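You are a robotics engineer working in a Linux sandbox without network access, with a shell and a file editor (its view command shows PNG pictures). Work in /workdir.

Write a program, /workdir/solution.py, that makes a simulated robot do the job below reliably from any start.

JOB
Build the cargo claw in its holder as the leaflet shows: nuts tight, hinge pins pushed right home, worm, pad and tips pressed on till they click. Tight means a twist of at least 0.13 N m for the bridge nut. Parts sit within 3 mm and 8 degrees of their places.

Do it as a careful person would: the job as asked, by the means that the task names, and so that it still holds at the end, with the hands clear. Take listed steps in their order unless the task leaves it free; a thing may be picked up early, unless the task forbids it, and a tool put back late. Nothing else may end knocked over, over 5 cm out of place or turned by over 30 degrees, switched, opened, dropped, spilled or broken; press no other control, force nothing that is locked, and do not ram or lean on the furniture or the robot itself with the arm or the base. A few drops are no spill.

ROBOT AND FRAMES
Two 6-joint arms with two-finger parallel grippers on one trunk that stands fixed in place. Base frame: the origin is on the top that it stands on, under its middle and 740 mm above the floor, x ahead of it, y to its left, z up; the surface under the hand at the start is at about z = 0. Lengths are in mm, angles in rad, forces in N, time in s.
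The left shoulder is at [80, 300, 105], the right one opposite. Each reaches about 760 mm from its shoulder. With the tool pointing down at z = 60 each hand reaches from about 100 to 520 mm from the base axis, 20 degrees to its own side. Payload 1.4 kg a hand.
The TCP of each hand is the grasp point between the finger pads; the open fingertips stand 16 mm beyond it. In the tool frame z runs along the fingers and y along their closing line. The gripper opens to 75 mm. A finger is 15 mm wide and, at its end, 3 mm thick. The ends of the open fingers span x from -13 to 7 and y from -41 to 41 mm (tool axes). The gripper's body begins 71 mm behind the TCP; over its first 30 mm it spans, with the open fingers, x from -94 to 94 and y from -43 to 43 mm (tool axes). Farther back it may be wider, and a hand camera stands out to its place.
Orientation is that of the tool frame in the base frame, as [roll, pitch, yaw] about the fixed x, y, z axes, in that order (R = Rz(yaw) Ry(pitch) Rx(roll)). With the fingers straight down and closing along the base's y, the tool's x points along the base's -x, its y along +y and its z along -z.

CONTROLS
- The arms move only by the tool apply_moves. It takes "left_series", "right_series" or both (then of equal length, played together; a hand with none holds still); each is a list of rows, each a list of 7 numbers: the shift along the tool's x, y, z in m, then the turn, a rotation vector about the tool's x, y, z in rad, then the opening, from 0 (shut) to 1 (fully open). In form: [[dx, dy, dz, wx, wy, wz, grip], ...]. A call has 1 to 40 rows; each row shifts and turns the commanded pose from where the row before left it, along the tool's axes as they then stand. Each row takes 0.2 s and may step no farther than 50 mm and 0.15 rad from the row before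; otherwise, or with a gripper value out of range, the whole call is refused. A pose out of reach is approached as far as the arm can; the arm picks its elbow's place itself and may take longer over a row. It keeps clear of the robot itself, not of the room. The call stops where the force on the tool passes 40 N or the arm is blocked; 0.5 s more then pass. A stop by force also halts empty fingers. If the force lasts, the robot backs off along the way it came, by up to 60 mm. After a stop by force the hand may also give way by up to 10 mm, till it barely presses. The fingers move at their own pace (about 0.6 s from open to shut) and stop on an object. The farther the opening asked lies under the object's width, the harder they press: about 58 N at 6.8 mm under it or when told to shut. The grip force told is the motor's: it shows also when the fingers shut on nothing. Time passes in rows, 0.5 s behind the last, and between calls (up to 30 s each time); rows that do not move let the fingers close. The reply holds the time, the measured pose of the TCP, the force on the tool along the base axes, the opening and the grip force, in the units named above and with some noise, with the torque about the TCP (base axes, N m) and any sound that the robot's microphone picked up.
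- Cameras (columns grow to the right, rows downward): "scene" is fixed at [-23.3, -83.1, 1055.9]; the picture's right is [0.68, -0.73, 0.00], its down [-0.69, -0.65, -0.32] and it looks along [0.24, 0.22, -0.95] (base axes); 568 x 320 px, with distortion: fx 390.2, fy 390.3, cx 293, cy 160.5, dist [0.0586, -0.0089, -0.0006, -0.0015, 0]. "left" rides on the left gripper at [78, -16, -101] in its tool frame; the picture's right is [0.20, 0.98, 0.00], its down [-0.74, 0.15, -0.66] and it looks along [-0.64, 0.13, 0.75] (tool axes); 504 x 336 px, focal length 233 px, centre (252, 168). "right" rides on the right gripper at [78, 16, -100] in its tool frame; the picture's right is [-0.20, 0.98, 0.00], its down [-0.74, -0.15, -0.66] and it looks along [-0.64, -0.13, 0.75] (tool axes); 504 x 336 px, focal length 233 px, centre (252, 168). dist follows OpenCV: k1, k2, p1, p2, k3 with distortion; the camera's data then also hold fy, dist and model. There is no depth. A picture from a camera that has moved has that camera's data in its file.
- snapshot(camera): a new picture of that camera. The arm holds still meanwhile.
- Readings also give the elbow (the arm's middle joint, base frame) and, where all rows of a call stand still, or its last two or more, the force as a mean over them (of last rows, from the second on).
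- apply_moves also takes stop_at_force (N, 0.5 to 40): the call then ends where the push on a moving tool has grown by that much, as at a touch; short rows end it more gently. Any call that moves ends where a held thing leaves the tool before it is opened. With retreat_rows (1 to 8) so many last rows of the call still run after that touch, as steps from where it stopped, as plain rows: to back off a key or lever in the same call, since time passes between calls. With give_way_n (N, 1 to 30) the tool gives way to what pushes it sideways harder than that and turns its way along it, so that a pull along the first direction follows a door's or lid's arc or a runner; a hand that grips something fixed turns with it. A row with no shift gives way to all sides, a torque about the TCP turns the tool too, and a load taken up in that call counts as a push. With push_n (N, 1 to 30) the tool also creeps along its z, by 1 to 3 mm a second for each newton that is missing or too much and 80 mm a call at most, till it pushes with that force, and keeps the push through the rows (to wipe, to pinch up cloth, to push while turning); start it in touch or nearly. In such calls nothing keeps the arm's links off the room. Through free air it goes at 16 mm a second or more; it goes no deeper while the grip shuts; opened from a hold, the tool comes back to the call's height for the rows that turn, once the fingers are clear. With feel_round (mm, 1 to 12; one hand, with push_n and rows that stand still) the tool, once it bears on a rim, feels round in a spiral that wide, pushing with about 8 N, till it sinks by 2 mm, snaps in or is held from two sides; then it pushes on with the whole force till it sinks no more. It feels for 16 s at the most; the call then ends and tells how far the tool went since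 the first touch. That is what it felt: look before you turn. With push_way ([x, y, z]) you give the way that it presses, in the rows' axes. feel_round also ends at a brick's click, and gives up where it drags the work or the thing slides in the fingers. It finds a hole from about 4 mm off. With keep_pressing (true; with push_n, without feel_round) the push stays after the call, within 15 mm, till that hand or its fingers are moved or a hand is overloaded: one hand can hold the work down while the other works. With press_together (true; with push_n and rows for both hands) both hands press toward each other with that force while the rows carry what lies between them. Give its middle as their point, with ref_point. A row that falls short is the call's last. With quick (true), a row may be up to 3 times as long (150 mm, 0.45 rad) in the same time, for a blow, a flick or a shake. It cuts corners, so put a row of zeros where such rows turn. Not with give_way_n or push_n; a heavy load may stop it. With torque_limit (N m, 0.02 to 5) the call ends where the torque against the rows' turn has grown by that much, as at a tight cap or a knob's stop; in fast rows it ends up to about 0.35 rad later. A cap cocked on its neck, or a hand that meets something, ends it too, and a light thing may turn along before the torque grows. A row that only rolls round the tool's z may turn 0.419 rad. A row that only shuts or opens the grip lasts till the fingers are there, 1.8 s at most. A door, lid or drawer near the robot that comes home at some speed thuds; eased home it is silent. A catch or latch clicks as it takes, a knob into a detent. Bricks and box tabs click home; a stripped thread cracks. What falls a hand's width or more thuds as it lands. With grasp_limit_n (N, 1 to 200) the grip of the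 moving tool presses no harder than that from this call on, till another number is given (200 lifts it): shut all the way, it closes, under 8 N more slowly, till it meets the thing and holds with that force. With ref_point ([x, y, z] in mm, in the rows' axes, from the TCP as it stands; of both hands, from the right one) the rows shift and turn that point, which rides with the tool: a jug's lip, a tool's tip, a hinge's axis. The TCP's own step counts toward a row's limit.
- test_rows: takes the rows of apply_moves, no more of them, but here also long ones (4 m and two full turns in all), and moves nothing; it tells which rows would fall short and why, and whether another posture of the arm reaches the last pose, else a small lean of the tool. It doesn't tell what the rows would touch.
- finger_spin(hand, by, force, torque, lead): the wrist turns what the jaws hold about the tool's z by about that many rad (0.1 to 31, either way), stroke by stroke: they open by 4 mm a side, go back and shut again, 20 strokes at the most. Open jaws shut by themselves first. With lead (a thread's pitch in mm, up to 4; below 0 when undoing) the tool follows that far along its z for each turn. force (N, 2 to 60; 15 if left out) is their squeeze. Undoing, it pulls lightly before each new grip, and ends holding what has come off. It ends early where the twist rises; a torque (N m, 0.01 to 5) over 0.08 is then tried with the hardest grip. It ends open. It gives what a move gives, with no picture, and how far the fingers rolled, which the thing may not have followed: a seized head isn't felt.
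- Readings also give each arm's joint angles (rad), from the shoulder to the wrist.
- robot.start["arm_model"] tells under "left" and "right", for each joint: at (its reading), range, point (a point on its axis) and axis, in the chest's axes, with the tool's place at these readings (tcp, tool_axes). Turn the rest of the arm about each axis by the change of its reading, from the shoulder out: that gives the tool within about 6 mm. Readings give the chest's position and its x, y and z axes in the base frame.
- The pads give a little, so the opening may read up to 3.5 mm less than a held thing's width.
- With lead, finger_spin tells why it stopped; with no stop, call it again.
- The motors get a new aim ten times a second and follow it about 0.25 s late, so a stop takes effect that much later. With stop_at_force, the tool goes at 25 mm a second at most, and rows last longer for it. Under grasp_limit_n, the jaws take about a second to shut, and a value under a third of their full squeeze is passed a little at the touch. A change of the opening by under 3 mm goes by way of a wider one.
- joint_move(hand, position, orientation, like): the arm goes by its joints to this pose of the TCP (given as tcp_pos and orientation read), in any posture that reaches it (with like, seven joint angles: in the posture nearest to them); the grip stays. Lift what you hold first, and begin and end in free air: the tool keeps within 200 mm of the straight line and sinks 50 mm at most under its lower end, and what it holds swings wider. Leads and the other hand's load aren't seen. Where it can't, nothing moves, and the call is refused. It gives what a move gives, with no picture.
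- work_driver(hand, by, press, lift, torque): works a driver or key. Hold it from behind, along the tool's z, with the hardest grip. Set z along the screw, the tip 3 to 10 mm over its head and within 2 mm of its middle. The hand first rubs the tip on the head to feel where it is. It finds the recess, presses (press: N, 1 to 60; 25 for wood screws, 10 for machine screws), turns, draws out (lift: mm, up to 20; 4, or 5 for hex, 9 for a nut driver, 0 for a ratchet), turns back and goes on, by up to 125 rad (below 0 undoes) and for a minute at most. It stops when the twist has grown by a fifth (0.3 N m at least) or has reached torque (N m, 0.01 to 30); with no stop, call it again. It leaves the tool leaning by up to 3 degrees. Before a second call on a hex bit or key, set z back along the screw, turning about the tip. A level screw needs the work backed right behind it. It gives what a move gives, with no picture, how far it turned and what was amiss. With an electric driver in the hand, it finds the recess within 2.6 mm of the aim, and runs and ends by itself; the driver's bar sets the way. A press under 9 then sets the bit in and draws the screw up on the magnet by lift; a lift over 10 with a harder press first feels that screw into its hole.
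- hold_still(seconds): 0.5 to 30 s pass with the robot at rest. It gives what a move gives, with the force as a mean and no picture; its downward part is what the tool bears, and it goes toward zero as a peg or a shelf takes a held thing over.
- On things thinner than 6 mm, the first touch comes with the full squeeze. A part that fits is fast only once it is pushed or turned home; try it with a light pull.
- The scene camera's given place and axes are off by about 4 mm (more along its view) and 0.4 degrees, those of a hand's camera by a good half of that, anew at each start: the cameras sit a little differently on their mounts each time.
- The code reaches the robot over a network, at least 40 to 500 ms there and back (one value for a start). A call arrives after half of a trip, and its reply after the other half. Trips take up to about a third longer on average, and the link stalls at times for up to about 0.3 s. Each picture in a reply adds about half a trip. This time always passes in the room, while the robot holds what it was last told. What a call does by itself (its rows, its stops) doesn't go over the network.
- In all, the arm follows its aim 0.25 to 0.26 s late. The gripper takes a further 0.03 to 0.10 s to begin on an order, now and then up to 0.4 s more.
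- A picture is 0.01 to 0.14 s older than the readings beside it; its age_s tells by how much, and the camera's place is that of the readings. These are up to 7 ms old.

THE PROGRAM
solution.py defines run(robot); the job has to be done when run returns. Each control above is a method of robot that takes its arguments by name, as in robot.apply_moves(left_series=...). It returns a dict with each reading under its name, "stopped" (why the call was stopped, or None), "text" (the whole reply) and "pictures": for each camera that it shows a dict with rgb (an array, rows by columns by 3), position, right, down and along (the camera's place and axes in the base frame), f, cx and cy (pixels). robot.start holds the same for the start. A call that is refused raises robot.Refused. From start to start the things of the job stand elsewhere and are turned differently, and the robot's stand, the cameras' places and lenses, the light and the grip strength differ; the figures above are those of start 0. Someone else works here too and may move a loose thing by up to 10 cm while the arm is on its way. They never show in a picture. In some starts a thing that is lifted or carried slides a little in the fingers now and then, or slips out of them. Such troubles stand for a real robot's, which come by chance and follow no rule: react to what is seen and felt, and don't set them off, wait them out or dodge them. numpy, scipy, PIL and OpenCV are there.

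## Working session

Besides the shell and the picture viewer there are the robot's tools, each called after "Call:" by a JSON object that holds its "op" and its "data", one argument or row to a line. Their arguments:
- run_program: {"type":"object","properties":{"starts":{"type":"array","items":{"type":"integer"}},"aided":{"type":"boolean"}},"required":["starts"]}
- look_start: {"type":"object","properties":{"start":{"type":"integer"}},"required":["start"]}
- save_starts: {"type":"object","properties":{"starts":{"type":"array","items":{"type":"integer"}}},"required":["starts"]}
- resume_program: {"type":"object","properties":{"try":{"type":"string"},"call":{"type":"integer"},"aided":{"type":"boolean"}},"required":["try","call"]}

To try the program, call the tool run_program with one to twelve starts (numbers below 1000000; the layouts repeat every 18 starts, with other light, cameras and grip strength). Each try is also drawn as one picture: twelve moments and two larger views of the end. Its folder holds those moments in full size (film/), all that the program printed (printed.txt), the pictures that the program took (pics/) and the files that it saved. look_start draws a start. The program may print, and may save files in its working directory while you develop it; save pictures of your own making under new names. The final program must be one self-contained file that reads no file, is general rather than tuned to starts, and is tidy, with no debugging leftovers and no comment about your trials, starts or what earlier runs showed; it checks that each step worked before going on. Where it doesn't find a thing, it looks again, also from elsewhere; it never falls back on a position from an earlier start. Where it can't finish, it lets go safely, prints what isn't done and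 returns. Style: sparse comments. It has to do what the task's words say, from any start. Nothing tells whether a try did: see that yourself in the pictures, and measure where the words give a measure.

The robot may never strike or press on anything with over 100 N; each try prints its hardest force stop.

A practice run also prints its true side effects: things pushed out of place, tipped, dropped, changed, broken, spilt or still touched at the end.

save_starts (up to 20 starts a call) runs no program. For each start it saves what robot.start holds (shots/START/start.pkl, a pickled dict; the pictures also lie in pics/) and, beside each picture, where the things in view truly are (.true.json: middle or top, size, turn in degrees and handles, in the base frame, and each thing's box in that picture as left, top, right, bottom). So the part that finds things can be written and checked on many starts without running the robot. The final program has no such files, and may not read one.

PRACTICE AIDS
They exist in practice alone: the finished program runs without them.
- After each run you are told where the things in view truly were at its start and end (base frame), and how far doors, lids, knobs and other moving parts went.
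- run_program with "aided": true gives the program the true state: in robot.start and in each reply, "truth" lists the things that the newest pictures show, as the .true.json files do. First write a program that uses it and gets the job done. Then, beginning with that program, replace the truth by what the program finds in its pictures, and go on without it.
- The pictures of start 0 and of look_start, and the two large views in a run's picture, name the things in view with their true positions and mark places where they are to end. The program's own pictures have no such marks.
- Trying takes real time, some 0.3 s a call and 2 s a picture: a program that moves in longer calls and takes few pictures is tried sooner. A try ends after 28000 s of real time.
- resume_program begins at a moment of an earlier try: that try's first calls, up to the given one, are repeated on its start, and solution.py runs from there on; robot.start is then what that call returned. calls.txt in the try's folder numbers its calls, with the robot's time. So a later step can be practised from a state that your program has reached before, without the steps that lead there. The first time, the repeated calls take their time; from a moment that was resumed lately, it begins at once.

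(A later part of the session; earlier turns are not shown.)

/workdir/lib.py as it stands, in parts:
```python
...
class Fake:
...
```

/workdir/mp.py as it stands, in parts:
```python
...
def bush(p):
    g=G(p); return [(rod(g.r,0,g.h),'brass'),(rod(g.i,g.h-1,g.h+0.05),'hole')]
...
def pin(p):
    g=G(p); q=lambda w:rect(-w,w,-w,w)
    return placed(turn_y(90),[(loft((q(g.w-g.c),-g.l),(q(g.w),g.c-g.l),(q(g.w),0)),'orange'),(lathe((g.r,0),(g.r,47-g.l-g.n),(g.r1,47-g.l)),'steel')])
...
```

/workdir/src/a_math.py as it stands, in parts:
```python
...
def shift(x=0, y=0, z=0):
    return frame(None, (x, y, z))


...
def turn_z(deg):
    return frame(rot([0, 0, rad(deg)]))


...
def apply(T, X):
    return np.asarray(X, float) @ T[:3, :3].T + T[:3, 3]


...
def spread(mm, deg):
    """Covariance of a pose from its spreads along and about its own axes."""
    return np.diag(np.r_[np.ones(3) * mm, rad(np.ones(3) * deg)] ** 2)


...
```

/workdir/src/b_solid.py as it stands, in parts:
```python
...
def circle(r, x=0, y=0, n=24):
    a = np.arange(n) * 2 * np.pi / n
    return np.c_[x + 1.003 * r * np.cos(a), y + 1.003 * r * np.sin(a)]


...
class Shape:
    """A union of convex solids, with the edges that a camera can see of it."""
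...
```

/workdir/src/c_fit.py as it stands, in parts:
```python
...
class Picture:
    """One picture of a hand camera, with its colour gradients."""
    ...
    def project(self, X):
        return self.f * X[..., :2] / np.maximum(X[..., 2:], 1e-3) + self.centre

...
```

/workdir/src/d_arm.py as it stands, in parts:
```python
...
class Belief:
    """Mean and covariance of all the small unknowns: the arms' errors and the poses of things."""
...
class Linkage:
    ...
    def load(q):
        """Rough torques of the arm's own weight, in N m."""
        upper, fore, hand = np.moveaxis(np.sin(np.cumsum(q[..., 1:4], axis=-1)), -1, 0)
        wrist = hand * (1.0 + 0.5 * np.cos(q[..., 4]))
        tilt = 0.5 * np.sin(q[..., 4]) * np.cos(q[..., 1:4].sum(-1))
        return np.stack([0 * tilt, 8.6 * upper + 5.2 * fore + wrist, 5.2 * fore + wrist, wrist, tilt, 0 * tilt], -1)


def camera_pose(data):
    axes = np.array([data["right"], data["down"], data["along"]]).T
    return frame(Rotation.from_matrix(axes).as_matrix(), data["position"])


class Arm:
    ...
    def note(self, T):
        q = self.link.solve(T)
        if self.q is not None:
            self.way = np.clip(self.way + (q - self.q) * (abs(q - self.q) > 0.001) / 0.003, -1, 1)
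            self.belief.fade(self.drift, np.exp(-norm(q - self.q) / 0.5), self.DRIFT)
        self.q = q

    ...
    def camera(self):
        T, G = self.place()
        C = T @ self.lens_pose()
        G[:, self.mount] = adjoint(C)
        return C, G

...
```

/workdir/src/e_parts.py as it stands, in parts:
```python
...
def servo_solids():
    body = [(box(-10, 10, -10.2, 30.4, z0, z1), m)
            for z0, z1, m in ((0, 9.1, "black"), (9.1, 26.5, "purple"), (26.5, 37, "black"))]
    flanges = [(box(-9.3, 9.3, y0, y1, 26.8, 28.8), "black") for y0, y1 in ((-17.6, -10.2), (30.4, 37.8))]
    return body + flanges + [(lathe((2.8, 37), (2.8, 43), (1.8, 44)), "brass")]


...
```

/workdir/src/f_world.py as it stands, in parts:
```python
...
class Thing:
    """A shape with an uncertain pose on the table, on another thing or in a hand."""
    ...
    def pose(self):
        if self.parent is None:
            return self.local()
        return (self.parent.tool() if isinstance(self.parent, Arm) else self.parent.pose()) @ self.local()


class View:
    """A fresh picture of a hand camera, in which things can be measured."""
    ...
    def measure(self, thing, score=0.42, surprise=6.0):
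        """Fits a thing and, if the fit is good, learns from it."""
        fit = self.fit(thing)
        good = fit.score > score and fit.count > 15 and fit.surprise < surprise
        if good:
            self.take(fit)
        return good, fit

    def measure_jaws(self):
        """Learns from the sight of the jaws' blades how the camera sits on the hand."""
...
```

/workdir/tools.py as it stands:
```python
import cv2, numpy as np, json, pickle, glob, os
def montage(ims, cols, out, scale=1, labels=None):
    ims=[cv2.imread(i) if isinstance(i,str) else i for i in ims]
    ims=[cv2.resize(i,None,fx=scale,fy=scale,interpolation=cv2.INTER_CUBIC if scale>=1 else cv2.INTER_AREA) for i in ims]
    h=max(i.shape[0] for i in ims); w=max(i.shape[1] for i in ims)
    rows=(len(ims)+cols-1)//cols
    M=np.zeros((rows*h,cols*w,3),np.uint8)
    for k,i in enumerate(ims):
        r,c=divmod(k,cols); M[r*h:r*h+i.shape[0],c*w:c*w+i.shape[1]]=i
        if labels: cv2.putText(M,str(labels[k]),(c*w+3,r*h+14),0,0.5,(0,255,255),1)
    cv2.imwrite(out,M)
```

View /workdir/v/a.png

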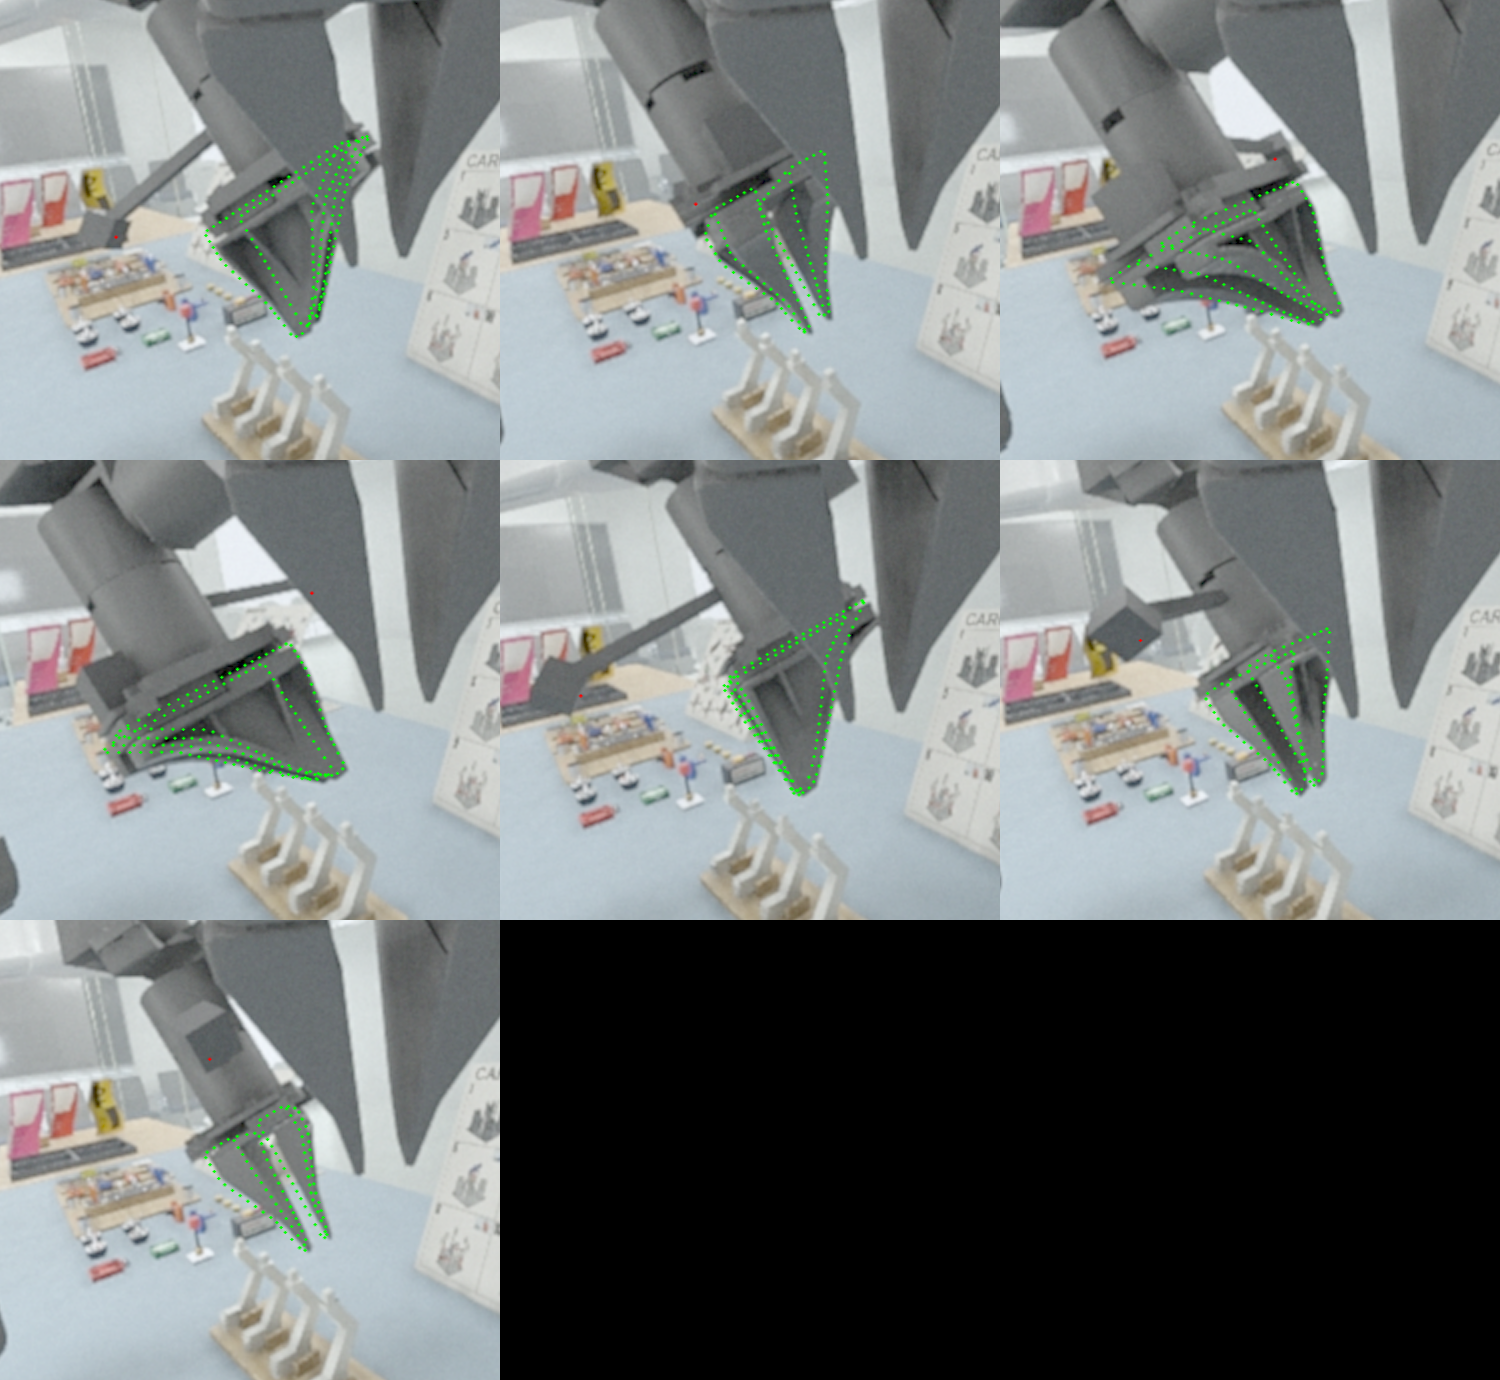

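```bash
cd /workdir && cat > t3.py <<'EOF'
from lib import *
B=Belief(); A=Arm(Fake(0),'left',B); hold=Thing(B,'holder',HOLDER,shift(329,130,0),spread([15,15,0.01],[0.01,0.01,2])); V=[]
for r in ('005','006'):
    for i,l in enumerate(pickle.load(open(f'runs/{r}_start0/left.pkl','rb'))):
        A.note(camera_pose(l['pic'])@inv(A.lens)); A.width=l['w']; v=View(A,[hold],Picture(l['pic']))
        if r=='005' and i<3: v.measure_jaws()
        if l['tag'] in('holder','finger'):
            g,f=v.measure(hold); print(r,i,l['tag'],g,round(f.score,2),f.count,round(f.surprise,1),end=' | ')
        if l['tag']=='finger': V.append((l['pic'],A.camera()[0]))
print(hold.pose()[:3,3]); pickle.dump(V,open('fv.pkl','wb')); ims=[]
for k,c,sy in ((3,(349,268),-6),(2,(362,325),-6),(4,(362,325),6)):
    pic=Picture(V[k][0]); C=V[k][1]; F=shift(*c)@turn_z(-13)
    x,z=np.meshgrid(np.arange(-50,50,0.2),np.arange(120,-5,-0.2)); uv=pic.project(apply(inv(C)@F,np.stack([x,0*x+sy,z],-1))).astype(np.float32)
    im=cv2.remap(pic.rgb[:,:,::-1],uv,None,cv2.INTER_CUBIC); im=np.clip((im.astype(float)-60)*1.9,0,255).astype(np.uint8)
    for a in range(-40,50,10):
        for b in range(0,120,10): cv2.circle(im,(int((a+50)*5),int((120-b)*5)),2 if a and b%50 else 3,(0,0,255),-1)
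    ims.append(im)
montage(ims,3,'v/a.png')
EOF
python t3.py
```

```text
005 8 holder True 0.75 1026 2.4 | 005 9 holder True 0.77 1020 1.4 | 005 10 holder True 0.74 990 1.8 | 005 11 holder True 0.77 1004 1.2 | 005 12 holder True 0.73 1014 1.5 | 005 13 holder True 0.74 1058 1.2 | 005 14 holder True 0.74 970 1.8 | 005 15 holder True 0.74 1043 1.2 | 005 16 holder True 0.75 907 1.3 | 005 17 holder True 0.72 1091 1.2 | 005 18 holder True 0.73 994 1.3 | 005 19 holder True 0.75 990 0.6 | 006 14 finger True 0.72 613 1.5 | 006 15 finger True 0.72 481 1.6 | 006 16 finger True 0.7 253 1.4 | 006 17 finger False 0.0 0 0.0 | 006 18 finger True 0.66 334 2.0 | [309.09 135.94   0.  ]
```

View /workdir/v/a.png

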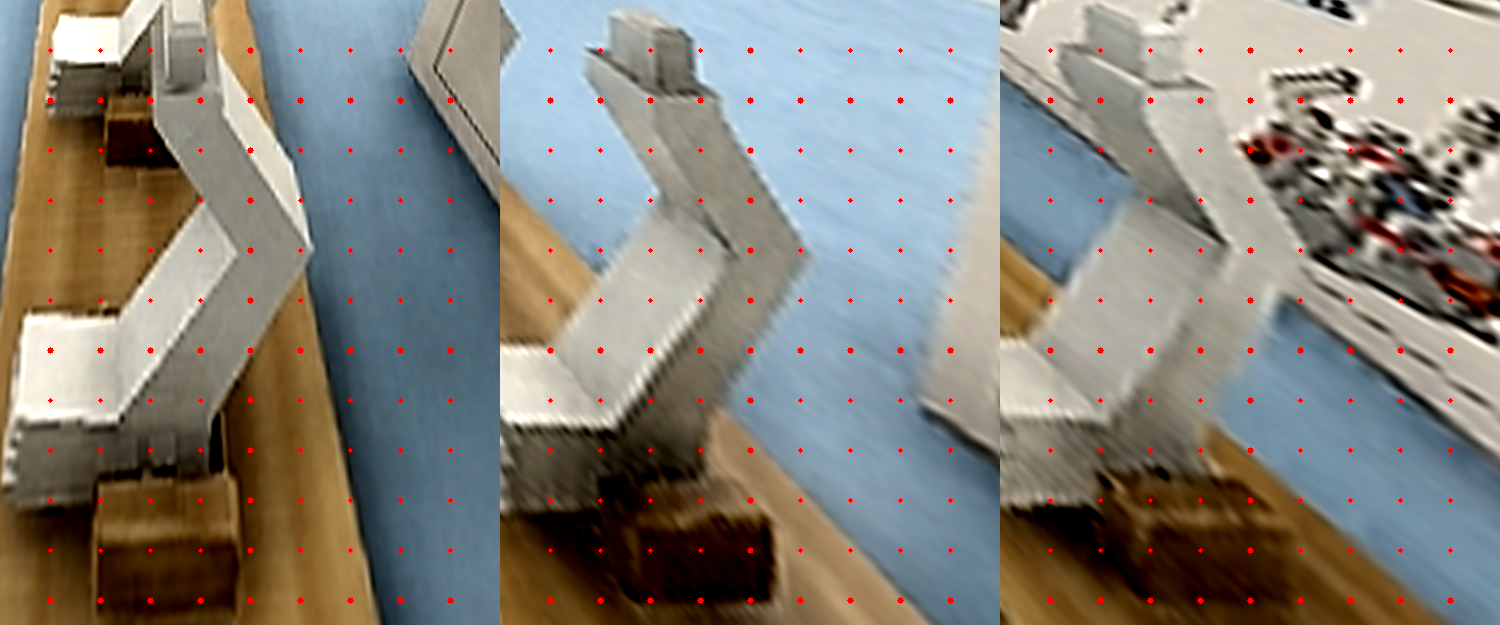

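```bash
cd /workdir && cat > t4.py <<'EOF'
from lib import *
import mp
PP=pickle.load(open('parts.pkl','rb'))
B=Belief(); A=Arm(Fake(0),'left',B); hold=Thing(B,'holder',HOLDER,shift(329,130,0),spread([15,15,0.01],[0.01,0.01,2]))
c=spread([12,12,0.01],[0.01,0.01,4])
T=dict(servo=Thing(B,'servo',Shape(servo_solids()),shift(158,52,0)@turn_z(-138-90+180)@shift(0,-10.1),c),bush=Thing(B,'bush',Shape(mp.bush(PP['bush'])),shift(269,33),c),pin=Thing(B,'pin',Shape(mp.pin({**PP['pin'],'r':2.4})),shift(229,324,6)@turn_z(-14),c))
for r in ('005','006'):
    for i,l in enumerate(pickle.load(open(f'runs/{r}_start0/left.pkl','rb'))):
        A.note(camera_pose(l['pic'])@inv(A.lens)); A.width=l['w']; v=View(A,[hold],Picture(l['pic']))
        if r=='005' and i<3: v.measure_jaws()
        if l['tag'] in('holder','finger','servo','bush'): v.measure(hold)
        if l['tag'] in T: g,f=v.measure(T[l['tag']]); print(l['tag'],g,round(f.score,2),round(f.surprise,1),apply(T[l['tag']].pose(),T[l['tag']].middle),hold.pose()[:3,3])
print(B.x[A.offset]*1000,np.sqrt(np.diag(B.P))[A.offset]*1000,B.x[A.mount],B.x[A.stand],np.sqrt(np.diag(B.P))[hold.block])
EOF
python t4.py
```

```text
pin True 0.78 4.7 [210.38 322.93   6.  ] [311.67 133.87   0.  ]
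pin True 0.71 3.5 [212.58 323.66   6.  ] [313.11 134.42   0.  ]
pin True 0.73 3.1 [212.69 324.54   6.  ] [313.48 134.73   0.  ]
pin True 0.75 1.8 [213.14 324.69   6.  ] [314.18 134.55   0.  ]
pin True 0.61 3.5 [212.98 324.07   6.  ] [313.85 133.85   0.  ]
pin True 0.62 2.6 [213.78 324.22   6.  ] [314.62 133.59   0.  ]
servo True 0.71 1.3 [146.99  48.23  22.  ] [314.47 135.87   0.  ]
servo True 0.76 2.7 [143.46  47.    22.  ] [311.48 133.08   0.  ]
servo True 0.79 5.3 [143.27  46.69  22.  ] [310.63 132.25   0.  ]
servo True 0.79 1.9 [142.75  46.53  22.  ] [310.11 131.9    0.  ]
servo True 0.81 4.1 [142.86  46.45  22.  ] [310.09 131.57   0.  ]
servo True 0.76 4.5 [143.56  46.82  22.  ] [310.53 132.02  -0.  ]
bush True 0.86 1.5 [256.71  31.23   5.02] [311.27 132.83  -0.  ]
bush True 0.86 1.3 [256.63  30.98   5.02] [311.16 132.62  -0.  ]
[ 9.4   6.68  1.87 72.35 -2.31 16.78] [10.88  2.81  6.15  4.91  1.48  2.3 ] [ 0.89  1.9  -2.27 -0.   -0.    0.  ] [ 1.71 -0.73 -0.44  0.   -0.01  0.  ] [2.46 3.1  0.01 0.   0.   0.01]
```

```bash
cd /workdir && wc -l src/*.py lib.py && cat src/a_math.py src/b_solid.py src/c_fit.py
```

```text
  101 src/a_math.py
  142 src/b_solid.py
  167 src/c_fit.py
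  282 src/d_arm.py
   52 src/e_parts.py
  100 src/f_world.py
   29 lib.py
  873 total
import itertools

import cv2
import numpy as np
from numpy.linalg import inv, norm
from scipy.spatial import ConvexHull
from scipy.spatial.transform import Rotation

cv2.setNumThreads(1)
rad = np.radians
UP = np.array([0.0, 0.0, 1.0])


# ---------------------------------------------------------------- frames

def skew(v):
    return np.array([[0, -v[2], v[1]], [v[2], 0, -v[0]], [-v[1], v[0], 0]], float)


def rot(v):
    t = norm(v)
    if t < 1e-12:
        return np.eye(3)
    K = skew(np.asarray(v) / t)
    return np.eye(3) + np.sin(t) * K + (1 - np.cos(t)) * K @ K


def rotvec(R):
    w = np.array([R[2, 1] - R[1, 2], R[0, 2] - R[2, 0], R[1, 0] - R[0, 1]]) / 2
    s, c = norm(w), (R[0, 0] + R[1, 1] + R[2, 2] - 1) / 2
    if c < -0.95:
        return Rotation.from_matrix(R).as_rotvec()
    return w if s < 1e-9 else w * np.arctan2(s, c) / s


def frame(R=None, p=(0, 0, 0)):
    T = np.eye(4)
    if R is not None:
        T[:3, :3] = R
    T[:3, 3] = p
    return T


def shift(x=0, y=0, z=0):
    return frame(None, (x, y, z))


def turn_x(deg):
    return frame(rot([rad(deg), 0, 0]))


def turn_y(deg):
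    return frame(rot([0, rad(deg), 0]))


def turn_z(deg):
    return frame(rot([0, 0, rad(deg)]))


def moved(T, d):
    return frame(T[:3, :3], T[:3, 3] + d)


def apply(T, X):
    return np.asarray(X, float) @ T[:3, :3].T + T[:3, 3]


def twist(x):
    return frame(rot(x[3:]), x[:3])


def untwist(T):
    return np.concatenate([T[:3, 3], rotvec(T[:3, :3])])


def adjoint(T):
    A = np.zeros((6, 6))
    A[:3, :3] = A[3:, 3:] = T[:3, :3]
    A[:3, 3:] = skew(T[:3, 3]) @ T[:3, :3]
    return A


def spread(mm, deg):
    """Covariance of a pose from its spreads along and about its own axes."""
    return np.diag(np.r_[np.ones(3) * mm, rad(np.ones(3) * deg)] ** 2)


def yaw_of(T):
    return np.degrees(np.arctan2(T[1, 0], T[0, 0]))


def wrap(deg, period=360):
    return (deg + period / 2) % period - period / 2


def unit(v):
    return np.asarray(v, float) / max(norm(v), 1e-12)


def angle(a, b):
    return np.degrees(np.arccos(np.clip(unit(a) @ unit(b), -1, 1)))
# ---------------------------------------------------------------- shapes made of convex solids

# Typical colour of each material, and whether its brightness can be relied on.
MATERIALS = {
    "table": ((118, 138, 153), 1), "plate": ((165, 163, 163), 0), "grey": ((72, 73, 76), 1),
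    "black": ((42, 42, 43), 1), "hole": ((22, 22, 24), 1), "steel": ((170, 172, 175), 0),
    "post": ((95, 98, 103), 0), "brass": ((130, 100, 50), 0), "red": ((140, 38, 32), 1),
    "orange": ((170, 82, 14), 1), "blue": ((45, 85, 160), 1), "purple": ((75, 35, 115), 1),
    "cream": ((160, 155, 140), 0), "white": ((160, 159, 153), 0), "wood": ((140, 112, 75), 0),
    "jaw": ((48, 48, 48), 1), "bright": ((215, 215, 215), 1), "mirror": ((130, 145, 158), 0),
}
MATERIAL = {name: k for k, name in enumerate(MATERIALS)}
CHANNELS = np.array([[1 / 3, 1 / 3, 1 / 3], [0.6, 0, -0.6], [-0.35, 0.7, -0.35]], np.float32)
COLOUR = np.array([c for c, _ in MATERIALS.values()]) @ CHANNELS.T
STEADY = np.array([s for _, s in MATERIALS.values()], bool)


def loft(*layers):
    """Vertices of a convex solid from (outline, height) layers."""
    return np.vstack([np.c_[outline, np.full(len(outline), z)] for outline, z in layers])


def circle(r, x=0, y=0, n=24):
    a = np.arange(n) * 2 * np.pi / n
    return np.c_[x + 1.003 * r * np.cos(a), y + 1.003 * r * np.sin(a)]


def rect(x0, x1, y0, y1, r=0):
    if not r:
        return np.array([[x0, y0], [x1, y0], [x1, y1], [x0, y1]], float)
    corners = ((x1 - r, y1 - r), (x0 + r, y1 - r), (x0 + r, y0 + r), (x1 - r, y0 + r))
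    return np.array([[x + r * np.cos(a), y + r * np.sin(a)] for k, (x, y) in enumerate(corners)
                     for a in rad(90 * k + np.linspace(0, 90, 5))])


def box(x0, x1, y0, y1, z0, z1, r=0):
    return loft((rect(x0, x1, y0, y1, r), z0), (rect(x0, x1, y0, y1, r), z1))


def rod(r, z0, z1, x=0, y=0):
    return loft((circle(r, x, y), z0), (circle(r, x, y), z1))


def slab(outline, y0, y1):
    """An outline in the x-z plane, drawn out along y."""
    return loft((np.array(outline, float), y0), (np.array(outline, float), y1))[:, [0, 2, 1]]


def placed(T, solids):
    return [(apply(T, V), material) for V, material in solids]


class Shape:
    """A union of convex solids, with the edges that a camera can see of it."""

    def __init__(self, solids):
        self.solids = solids
        self.V = np.vstack([V for V, _ in solids])
        self.material = np.array([MATERIAL[m] for _, m in solids])
        planes, ends, normals, owner, first = [], [], [], [], 0
        for k, (V, _) in enumerate(solids):
            hull = ConvexHull(V)
            eq = hull.equations
            planes.append(eq[np.unique(eq.round(4) + 0.0, axis=0, return_index=True)[1]])
            for a, b in zip(*np.nonzero(hull.neighbors > np.arange(len(eq))[:, None])):
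                pair = eq[[a, hull.neighbors[a, b]], :3]
                if pair[0] @ pair[1] < 0.99999:
                    ends.append(np.delete(hull.simplices[a], b) + first)
                    normals.append(pair)
                    owner.append(k)
            first += len(V)
        self.ends, self.normals, self.owner = np.array(ends), np.array(normals), np.array(owner)
        self.sharp = (self.normals[:, 0] * self.normals[:, 1]).sum(1) < 0.88
        self.count = np.array([len(p) for p in planes])
        self.first = np.cumsum(self.count) - self.count
        self.planes = np.vstack(planes)
        self.low = np.array([V.min(0) for V, _ in solids])
        self.high = np.array([V.max(0) for V, _ in solids])
        self.middle = (self.low + self.high) / 2
        self.radius = norm(self.high - self.low, axis=1) / 2

    def _faces_of(self, body):
        n = self.count[body]
        starts = np.cumsum(n) - n
        return np.arange(n.sum()) + np.repeat(self.first[body] - starts, n), n, starts

    def cast(self, T, rays):
        """Depth, solid and normal of the first hits of camera rays; T places the shape in the camera."""
        eye, D = -T[:3, :3].T @ T[:3, 3], rays @ T[:3, :3]
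        C = self.middle - eye
        reach = np.sqrt(np.maximum((C * C).sum(1) - self.radius ** 2, 0))
        reach[reach == 0] = -np.inf
        ray, body = np.nonzero((D / norm(D, axis=1)[:, None]) @ C.T > reach)
        depth, solid, normal = np.full(len(D), np.inf), np.zeros(len(D), int), np.zeros((len(D), 3))
        if not len(ray):
            return depth, solid, normal
        face, n, starts = self._faces_of(body)
        slope = np.einsum("ij,ij->i", self.planes[face, :3], np.repeat(D[ray], n, axis=0)) + 1e-12
        t = -(self.planes[:, :3] @ eye + self.planes[:, 3])[face] / slope
        enter = np.where(slope < 0, t, -np.inf)
        near = np.maximum.reduceat(enter, starts)
        far = np.minimum.reduceat(np.where(slope > 0, t, np.inf), starts)
        entry = np.maximum.reduceat(np.where(enter == np.repeat(near, n), face, 0), starts)
        hit = np.flatnonzero((near < far) & (near > 5))
        hit = hit[np.argsort(-near[hit])]
        depth[ray[hit]], solid[ray[hit]] = near[hit], body[hit]
        normal[ray[hit]] = self.planes[entry[hit], :3] @ T[:3, :3].T
        return depth, solid, normal

    def distance(self, X, limit=20.0):
        """Least signed distance of points from the shape (never overestimated), up to limit."""
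        X = X[((X > self.low.min(0) - limit) & (X < self.high.max(0) + limit)).all(1)]
        outside = np.maximum(np.maximum(self.low - X[:, None], X[:, None] - self.high), 0)
        outside = np.sqrt((outside * outside).sum(2))
        point, body = np.nonzero(outside < limit)
        if not len(point):
            return limit
        face, n, starts = self._faces_of(body)
        d = np.einsum("ij,ij->i", self.planes[face, :3], np.repeat(X[point], n, axis=0)) + self.planes[face, 3]
        d = np.maximum.reduceat(d, starts)
        return min(limit, np.where(d > 0, np.maximum(d, outside[point, body]), d).min())

    def edge_points(self, T, focal, step):
        """Edge numbers and fractions of points about step pixels apart on edges that face the camera."""
        eye = -T[:3, :3].T @ T[:3, 3]
        A, B = self.V[self.ends[:, 0]], self.V[self.ends[:, 1]]
        front = np.einsum("ekj,ej->ek", self.normals, eye - A) > 0
        edge = np.flatnonzero((front[:, 0] != front[:, 1]) | (front[:, 0] & self.sharp))
        view = (A[edge] + B[edge]) / 2 - eye
        length = focal * norm(np.cross(B[edge] - A[edge], view), axis=1) / (view * view).sum(1)
        n = np.floor(np.minimum(length / step, 200) + edge * 0.618 % 1).astype(int)
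        k = np.arange(n.sum()) - np.repeat(np.cumsum(n) - n, n)
        return np.repeat(edge, n), (k + 0.5) / np.repeat(n, n)


def lathe(*layers, x=0, y=0):
    """A convex body of revolution from (radius, height) pairs."""
    return loft(*[(circle(r, x, y), z) for r, z in layers])


def square(half):
    return rect(-half, half, -half, half)
# ---------------------------------------------------------------- fitting shapes to pictures

class Picture:
    """One picture of a hand camera, with its colour gradients."""

    def __init__(self, data):
        self.rgb = np.asarray(data["rgb"], np.uint8)
        self.f = float(data["f"])
        self.centre = np.array([data["cx"], data["cy"]], float) - 0.5
        self.size = np.array(self.rgb.shape[1::-1])
        self.smooth = cv2.GaussianBlur(self.rgb.astype(np.float32) @ CHANNELS.T, (0, 0), 0.6)
        gain = (110 / (cv2.blur(self.smooth[..., 0], (9, 9)) + 30))[..., None] ** 0.6 / 32
        self.gx = cv2.Scharr(self.smooth, -1, 1, 0) * gain
        self.gy = cv2.Scharr(self.smooth, -1, 0, 1) * gain
        self.floor = max(1.2, 1.6 * float(np.median(norm(self.gx[::3, ::3], axis=2))))
        self._maps = None

    def project(self, X):
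        return self.f * X[..., :2] / np.maximum(X[..., 2:], 1e-3) + self.centre

    def rays(self, uv):
        return np.concatenate([(uv - self.centre) / self.f, np.ones(np.shape(uv)[:-1] + (1,))], -1)

    def inside(self, uv, margin=3):
        return ((uv > margin) & (uv < self.size - 1 - margin)).all(-1)

    def direction_maps(self):
        """Evidence of an edge across each of eight directions."""
        if self._maps is None:
            self._maps = []
            for a in np.arange(8) * np.pi / 8:
                across = self.gx * np.float32(np.cos(a)) + self.gy * np.float32(np.sin(a))
                along = self.gy * np.float32(np.cos(a)) - self.gx * np.float32(np.sin(a))
                s = np.sqrt(np.einsum("ijk,ijk->ij", across, across)) - np.sqrt(np.einsum("ijk,ijk->ij", along, along))
                s = np.maximum(s - 0.5 * self.floor, 0)
                self._maps.append(cv2.GaussianBlur(s / (s + 5), (0, 0), 1.0))
        return self._maps


def first_hits(items, rays):
    """Depth, item number, solid, material and normal of what camera rays meet among (shape, pose) items."""
    n = len(rays)
    depth, item, solid = np.full(n, np.inf), np.full(n, -1), np.zeros(n, int)
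    material, normal = np.zeros(n, int), np.zeros((n, 3))
    for k, (shape, T) in enumerate(items):
        d, s, nrm = shape.cast(T, rays)
        m = d < depth
        depth[m], item[m], solid[m], material[m], normal[m] = d[m], k, s[m], shape.material[s[m]], nrm[m]
    return depth, item, solid, material, normal


class Outline:
    """The visible edge points of a shape at a pose, and the edges that the picture has near them."""

    def __init__(self, pic, shape, T, others=(), step=2.5):
        self.pic = pic
        edge, t = shape.edge_points(T, pic.f, step)
        A, B = shape.V[shape.ends[edge, 0]], shape.V[shape.ends[edge, 1]]
        X = A + (B - A) * t[:, None]
        P = apply(T, X)
        uv = pic.project(P)
        d = pic.project(apply(T, X + (B - A) * 0.01)) - uv
        n = np.c_[-d[:, 1], d[:, 0]] / (norm(d, axis=1)[:, None] + 1e-12)
        keep = np.flatnonzero(pic.inside(uv) & (P[:, 2] > 20))
        edge, t, X, P, uv, n = (a[keep] for a in (edge, t, X, P, uv, n))
        hits = first_hits([(shape, T), *others], pic.rays(np.vstack([uv - 0.5 * n, uv + 0.5 * n])))
        depth, item, solid, material, normal = (a.reshape(2, len(uv), *a.shape[1:]) for a in hits)
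        z = P[:, 2]
        own = (item == 0) & (solid == shape.owner[edge]) & (depth < z * 1.04)
        hidden = ((depth < z * 0.985) & ~own).any(0)
        depth = np.minimum(depth, 1e4)
        crease = (normal[0] * normal[1]).sum(1) < 0.85
        differs = material[0] != material[1]
        seen = own.any(0) & ~hidden & (differs | crease | (abs(depth[0] - depth[1]) > 0.05 * z))
        self.edge, self.t, self.X, self.uv, self.n = (a[seen] for a in (edge, t, X, uv, n))
        material = material[:, seen]
        self.rim = (item[0] != item[1])[seen]
        self.weight = np.where(differs[seen], 1.0, 0.6)
        self.change = COLOUR[material[1]] - COLOUR[material[0]]
        sure = np.where(STEADY[material].all(0), 25, 75)
        self.change[abs(self.change[:, 0]) < sure, 0] = 0
        self.change[norm(self.change, axis=1) < 18] = 0

    def __len__(self):
        return len(self.X)

    def best_shifts(self, reach, count=1):
        """Whole-pixel shifts that lay the outline best on the picture's edges, with their scores."""
        maps, total = self.pic.direction_maps(), np.zeros((2 * reach + 1,) * 2, np.float32)
        maps = [cv2.copyMakeBorder(m, *[reach] * 4, cv2.BORDER_CONSTANT, value=0.1) for m in maps]
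        way = np.round(np.arctan2(self.n[:, 1], self.n[:, 0]) * 8 / np.pi).astype(int) % 8
        for (u, v), k, w in zip(np.round(self.uv).astype(int), way, self.weight):
            total += np.float32(w) * maps[k][v:v + 2 * reach + 1, u:u + 2 * reach + 1]
        peaks = np.argwhere(total >= cv2.dilate(total, np.ones((7, 7), np.uint8)))
        peaks = peaks[np.argsort(-total[peaks[:, 0], peaks[:, 1]])[:count]]
        return [(np.array([u, v]) - reach, total[v, u] / self.weight.sum()) for v, u in peaks]

    def search(self, reach):
        """Finds the edge candidates along each normal."""
        pic, s = self.pic, np.arange(-reach, reach + 0.1, 0.5)
        at = (self.uv[:, None] + self.n[:, None] * s[None, :, None]).astype(np.float32)
        gx, gy = (cv2.remap(g, at, None, cv2.INTER_CUBIC, borderMode=cv2.BORDER_CONSTANT) for g in (pic.gx, pic.gy))
        nx, ny = self.n[:, :1, None], self.n[:, 1:, None]
        g = gx * nx + gy * ny
        size, stray = norm(g, axis=2), norm(gy * nx - gx * ny, axis=2)
        e = self.change / (norm(self.change, axis=1)[:, None] + 1e-9)
        g[self.change[:, 0] == 0, :, 0] *= 0.25
        agree = np.einsum("ijk,ik->ij", g, e) / (norm(g, axis=2) + 1e-9)
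        gate = np.where(self.change.any(1)[:, None], np.clip((agree + 0.3) / 0.7, 0.03, 1), 1)
        left, mid, right = size[:, :-2], size[:, 1:-1], size[:, 2:]
        strength = np.maximum(mid - 0.8 * stray[:, 1:-1] - 0.7 * pic.floor, 0)
        strength = strength / (strength + 4) * gate[:, 1:-1] * ((mid >= left) & (mid > right))
        offset = s[1:-1] + 0.25 * (left - right) / np.minimum(left - 2 * mid + right, -1e-6)
        top = np.argsort(-strength, axis=1)[:, :4]
        self.strength = np.take_along_axis(strength, top, 1)
        self.offset = np.clip(np.take_along_axis(offset, top, 1), -reach, reach)

    def match(self, T, sigma):
        """Residuals, their weights and their derivatives by a twist of the shape."""
        P = apply(T, self.X)
        gap = self.offset - ((self.pic.project(P) - self.uv) * self.n).sum(1)[:, None]
        like = self.strength * np.exp(-0.5 * (gap / sigma) ** 2)
        share = like / (like.sum(1)[:, None] + 0.12)
        w = share.sum(1)
        residual = (share * gap).sum(1) / (w + 1e-9)
        g = np.c_[self.n, -(self.n * P[:, :2]).sum(1) / P[:, 2]] * (self.pic.f / P[:, 2:]) @ T[:3, :3]
        return residual, w * self.weight, np.c_[g, np.cross(self.X, g)]


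class Fit:
    """A shape's pose in the camera, refined from a prior (T0, cov) by the picture's edges."""

    def __init__(self, pic, shape, T0, cov, others=(), start=None, rounds=(3.0, 1.5), step=2.5, noise=0.8):
        prior = inv(cov)
        self.T = T0 if start is None else start
        self.score, self.count, self.info, self.surprise = 0.0, 0, np.zeros((6, 6)), 0.0
        for wide in rounds:
            line = self.line = Outline(pic, shape, self.T, others, step)
            if len(line) < 6:
                self.score = 0.0
                return
            line.search(2 * wide + 1)
            for sigma in np.geomspace(wide, max(0.7, wide / 2.5), 6):
                r, w, J = line.match(self.T, sigma)
                self.info = J.T @ (J * w[:, None]) / noise ** 2
                pull = J.T @ (w * r) / noise ** 2 - prior @ untwist(inv(T0) @ self.T)
                self.T = self.T @ twist(np.linalg.solve(self.info + prior, pull))
            self.residual, self.w, _ = line.match(self.T, 0.7)
            self.score, self.count = self.w.sum() / line.weight.sum(), len(line)
        off = untwist(inv(T0) @ self.T)
        self.surprise = float(np.sqrt(off @ prior @ off))
        self.cov = inv(self.info + prior)


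def search_fit(pic, shape, T0, cov, others=(), reach=20, tries=2, step=2.5):
    """Like Fit, but first slides the outline over the picture by up to reach pixels."""
    line = Outline(pic, shape, T0, others, 1.6 * step)
    if len(line) < 6:
        return Fit(pic, shape, T0, cov, others, step=step)
    line.search(2)
    J = line.match(T0, 1)[2]
    gain = np.linalg.solve(J.T @ J + inv(cov), J.T @ line.n)
    fits, shifts = [], line.best_shifts(int(reach), tries)
    for d, score in shifts:
        if score > 0.8 * shifts[0][1]:
            fits.append(Fit(pic, shape, T0, cov, others, T0 @ twist(gain @ d), (4.0, 2.5, 1.3), step))
    return max(fits, key=lambda f: f.score - 0.01 * f.surprise)
```

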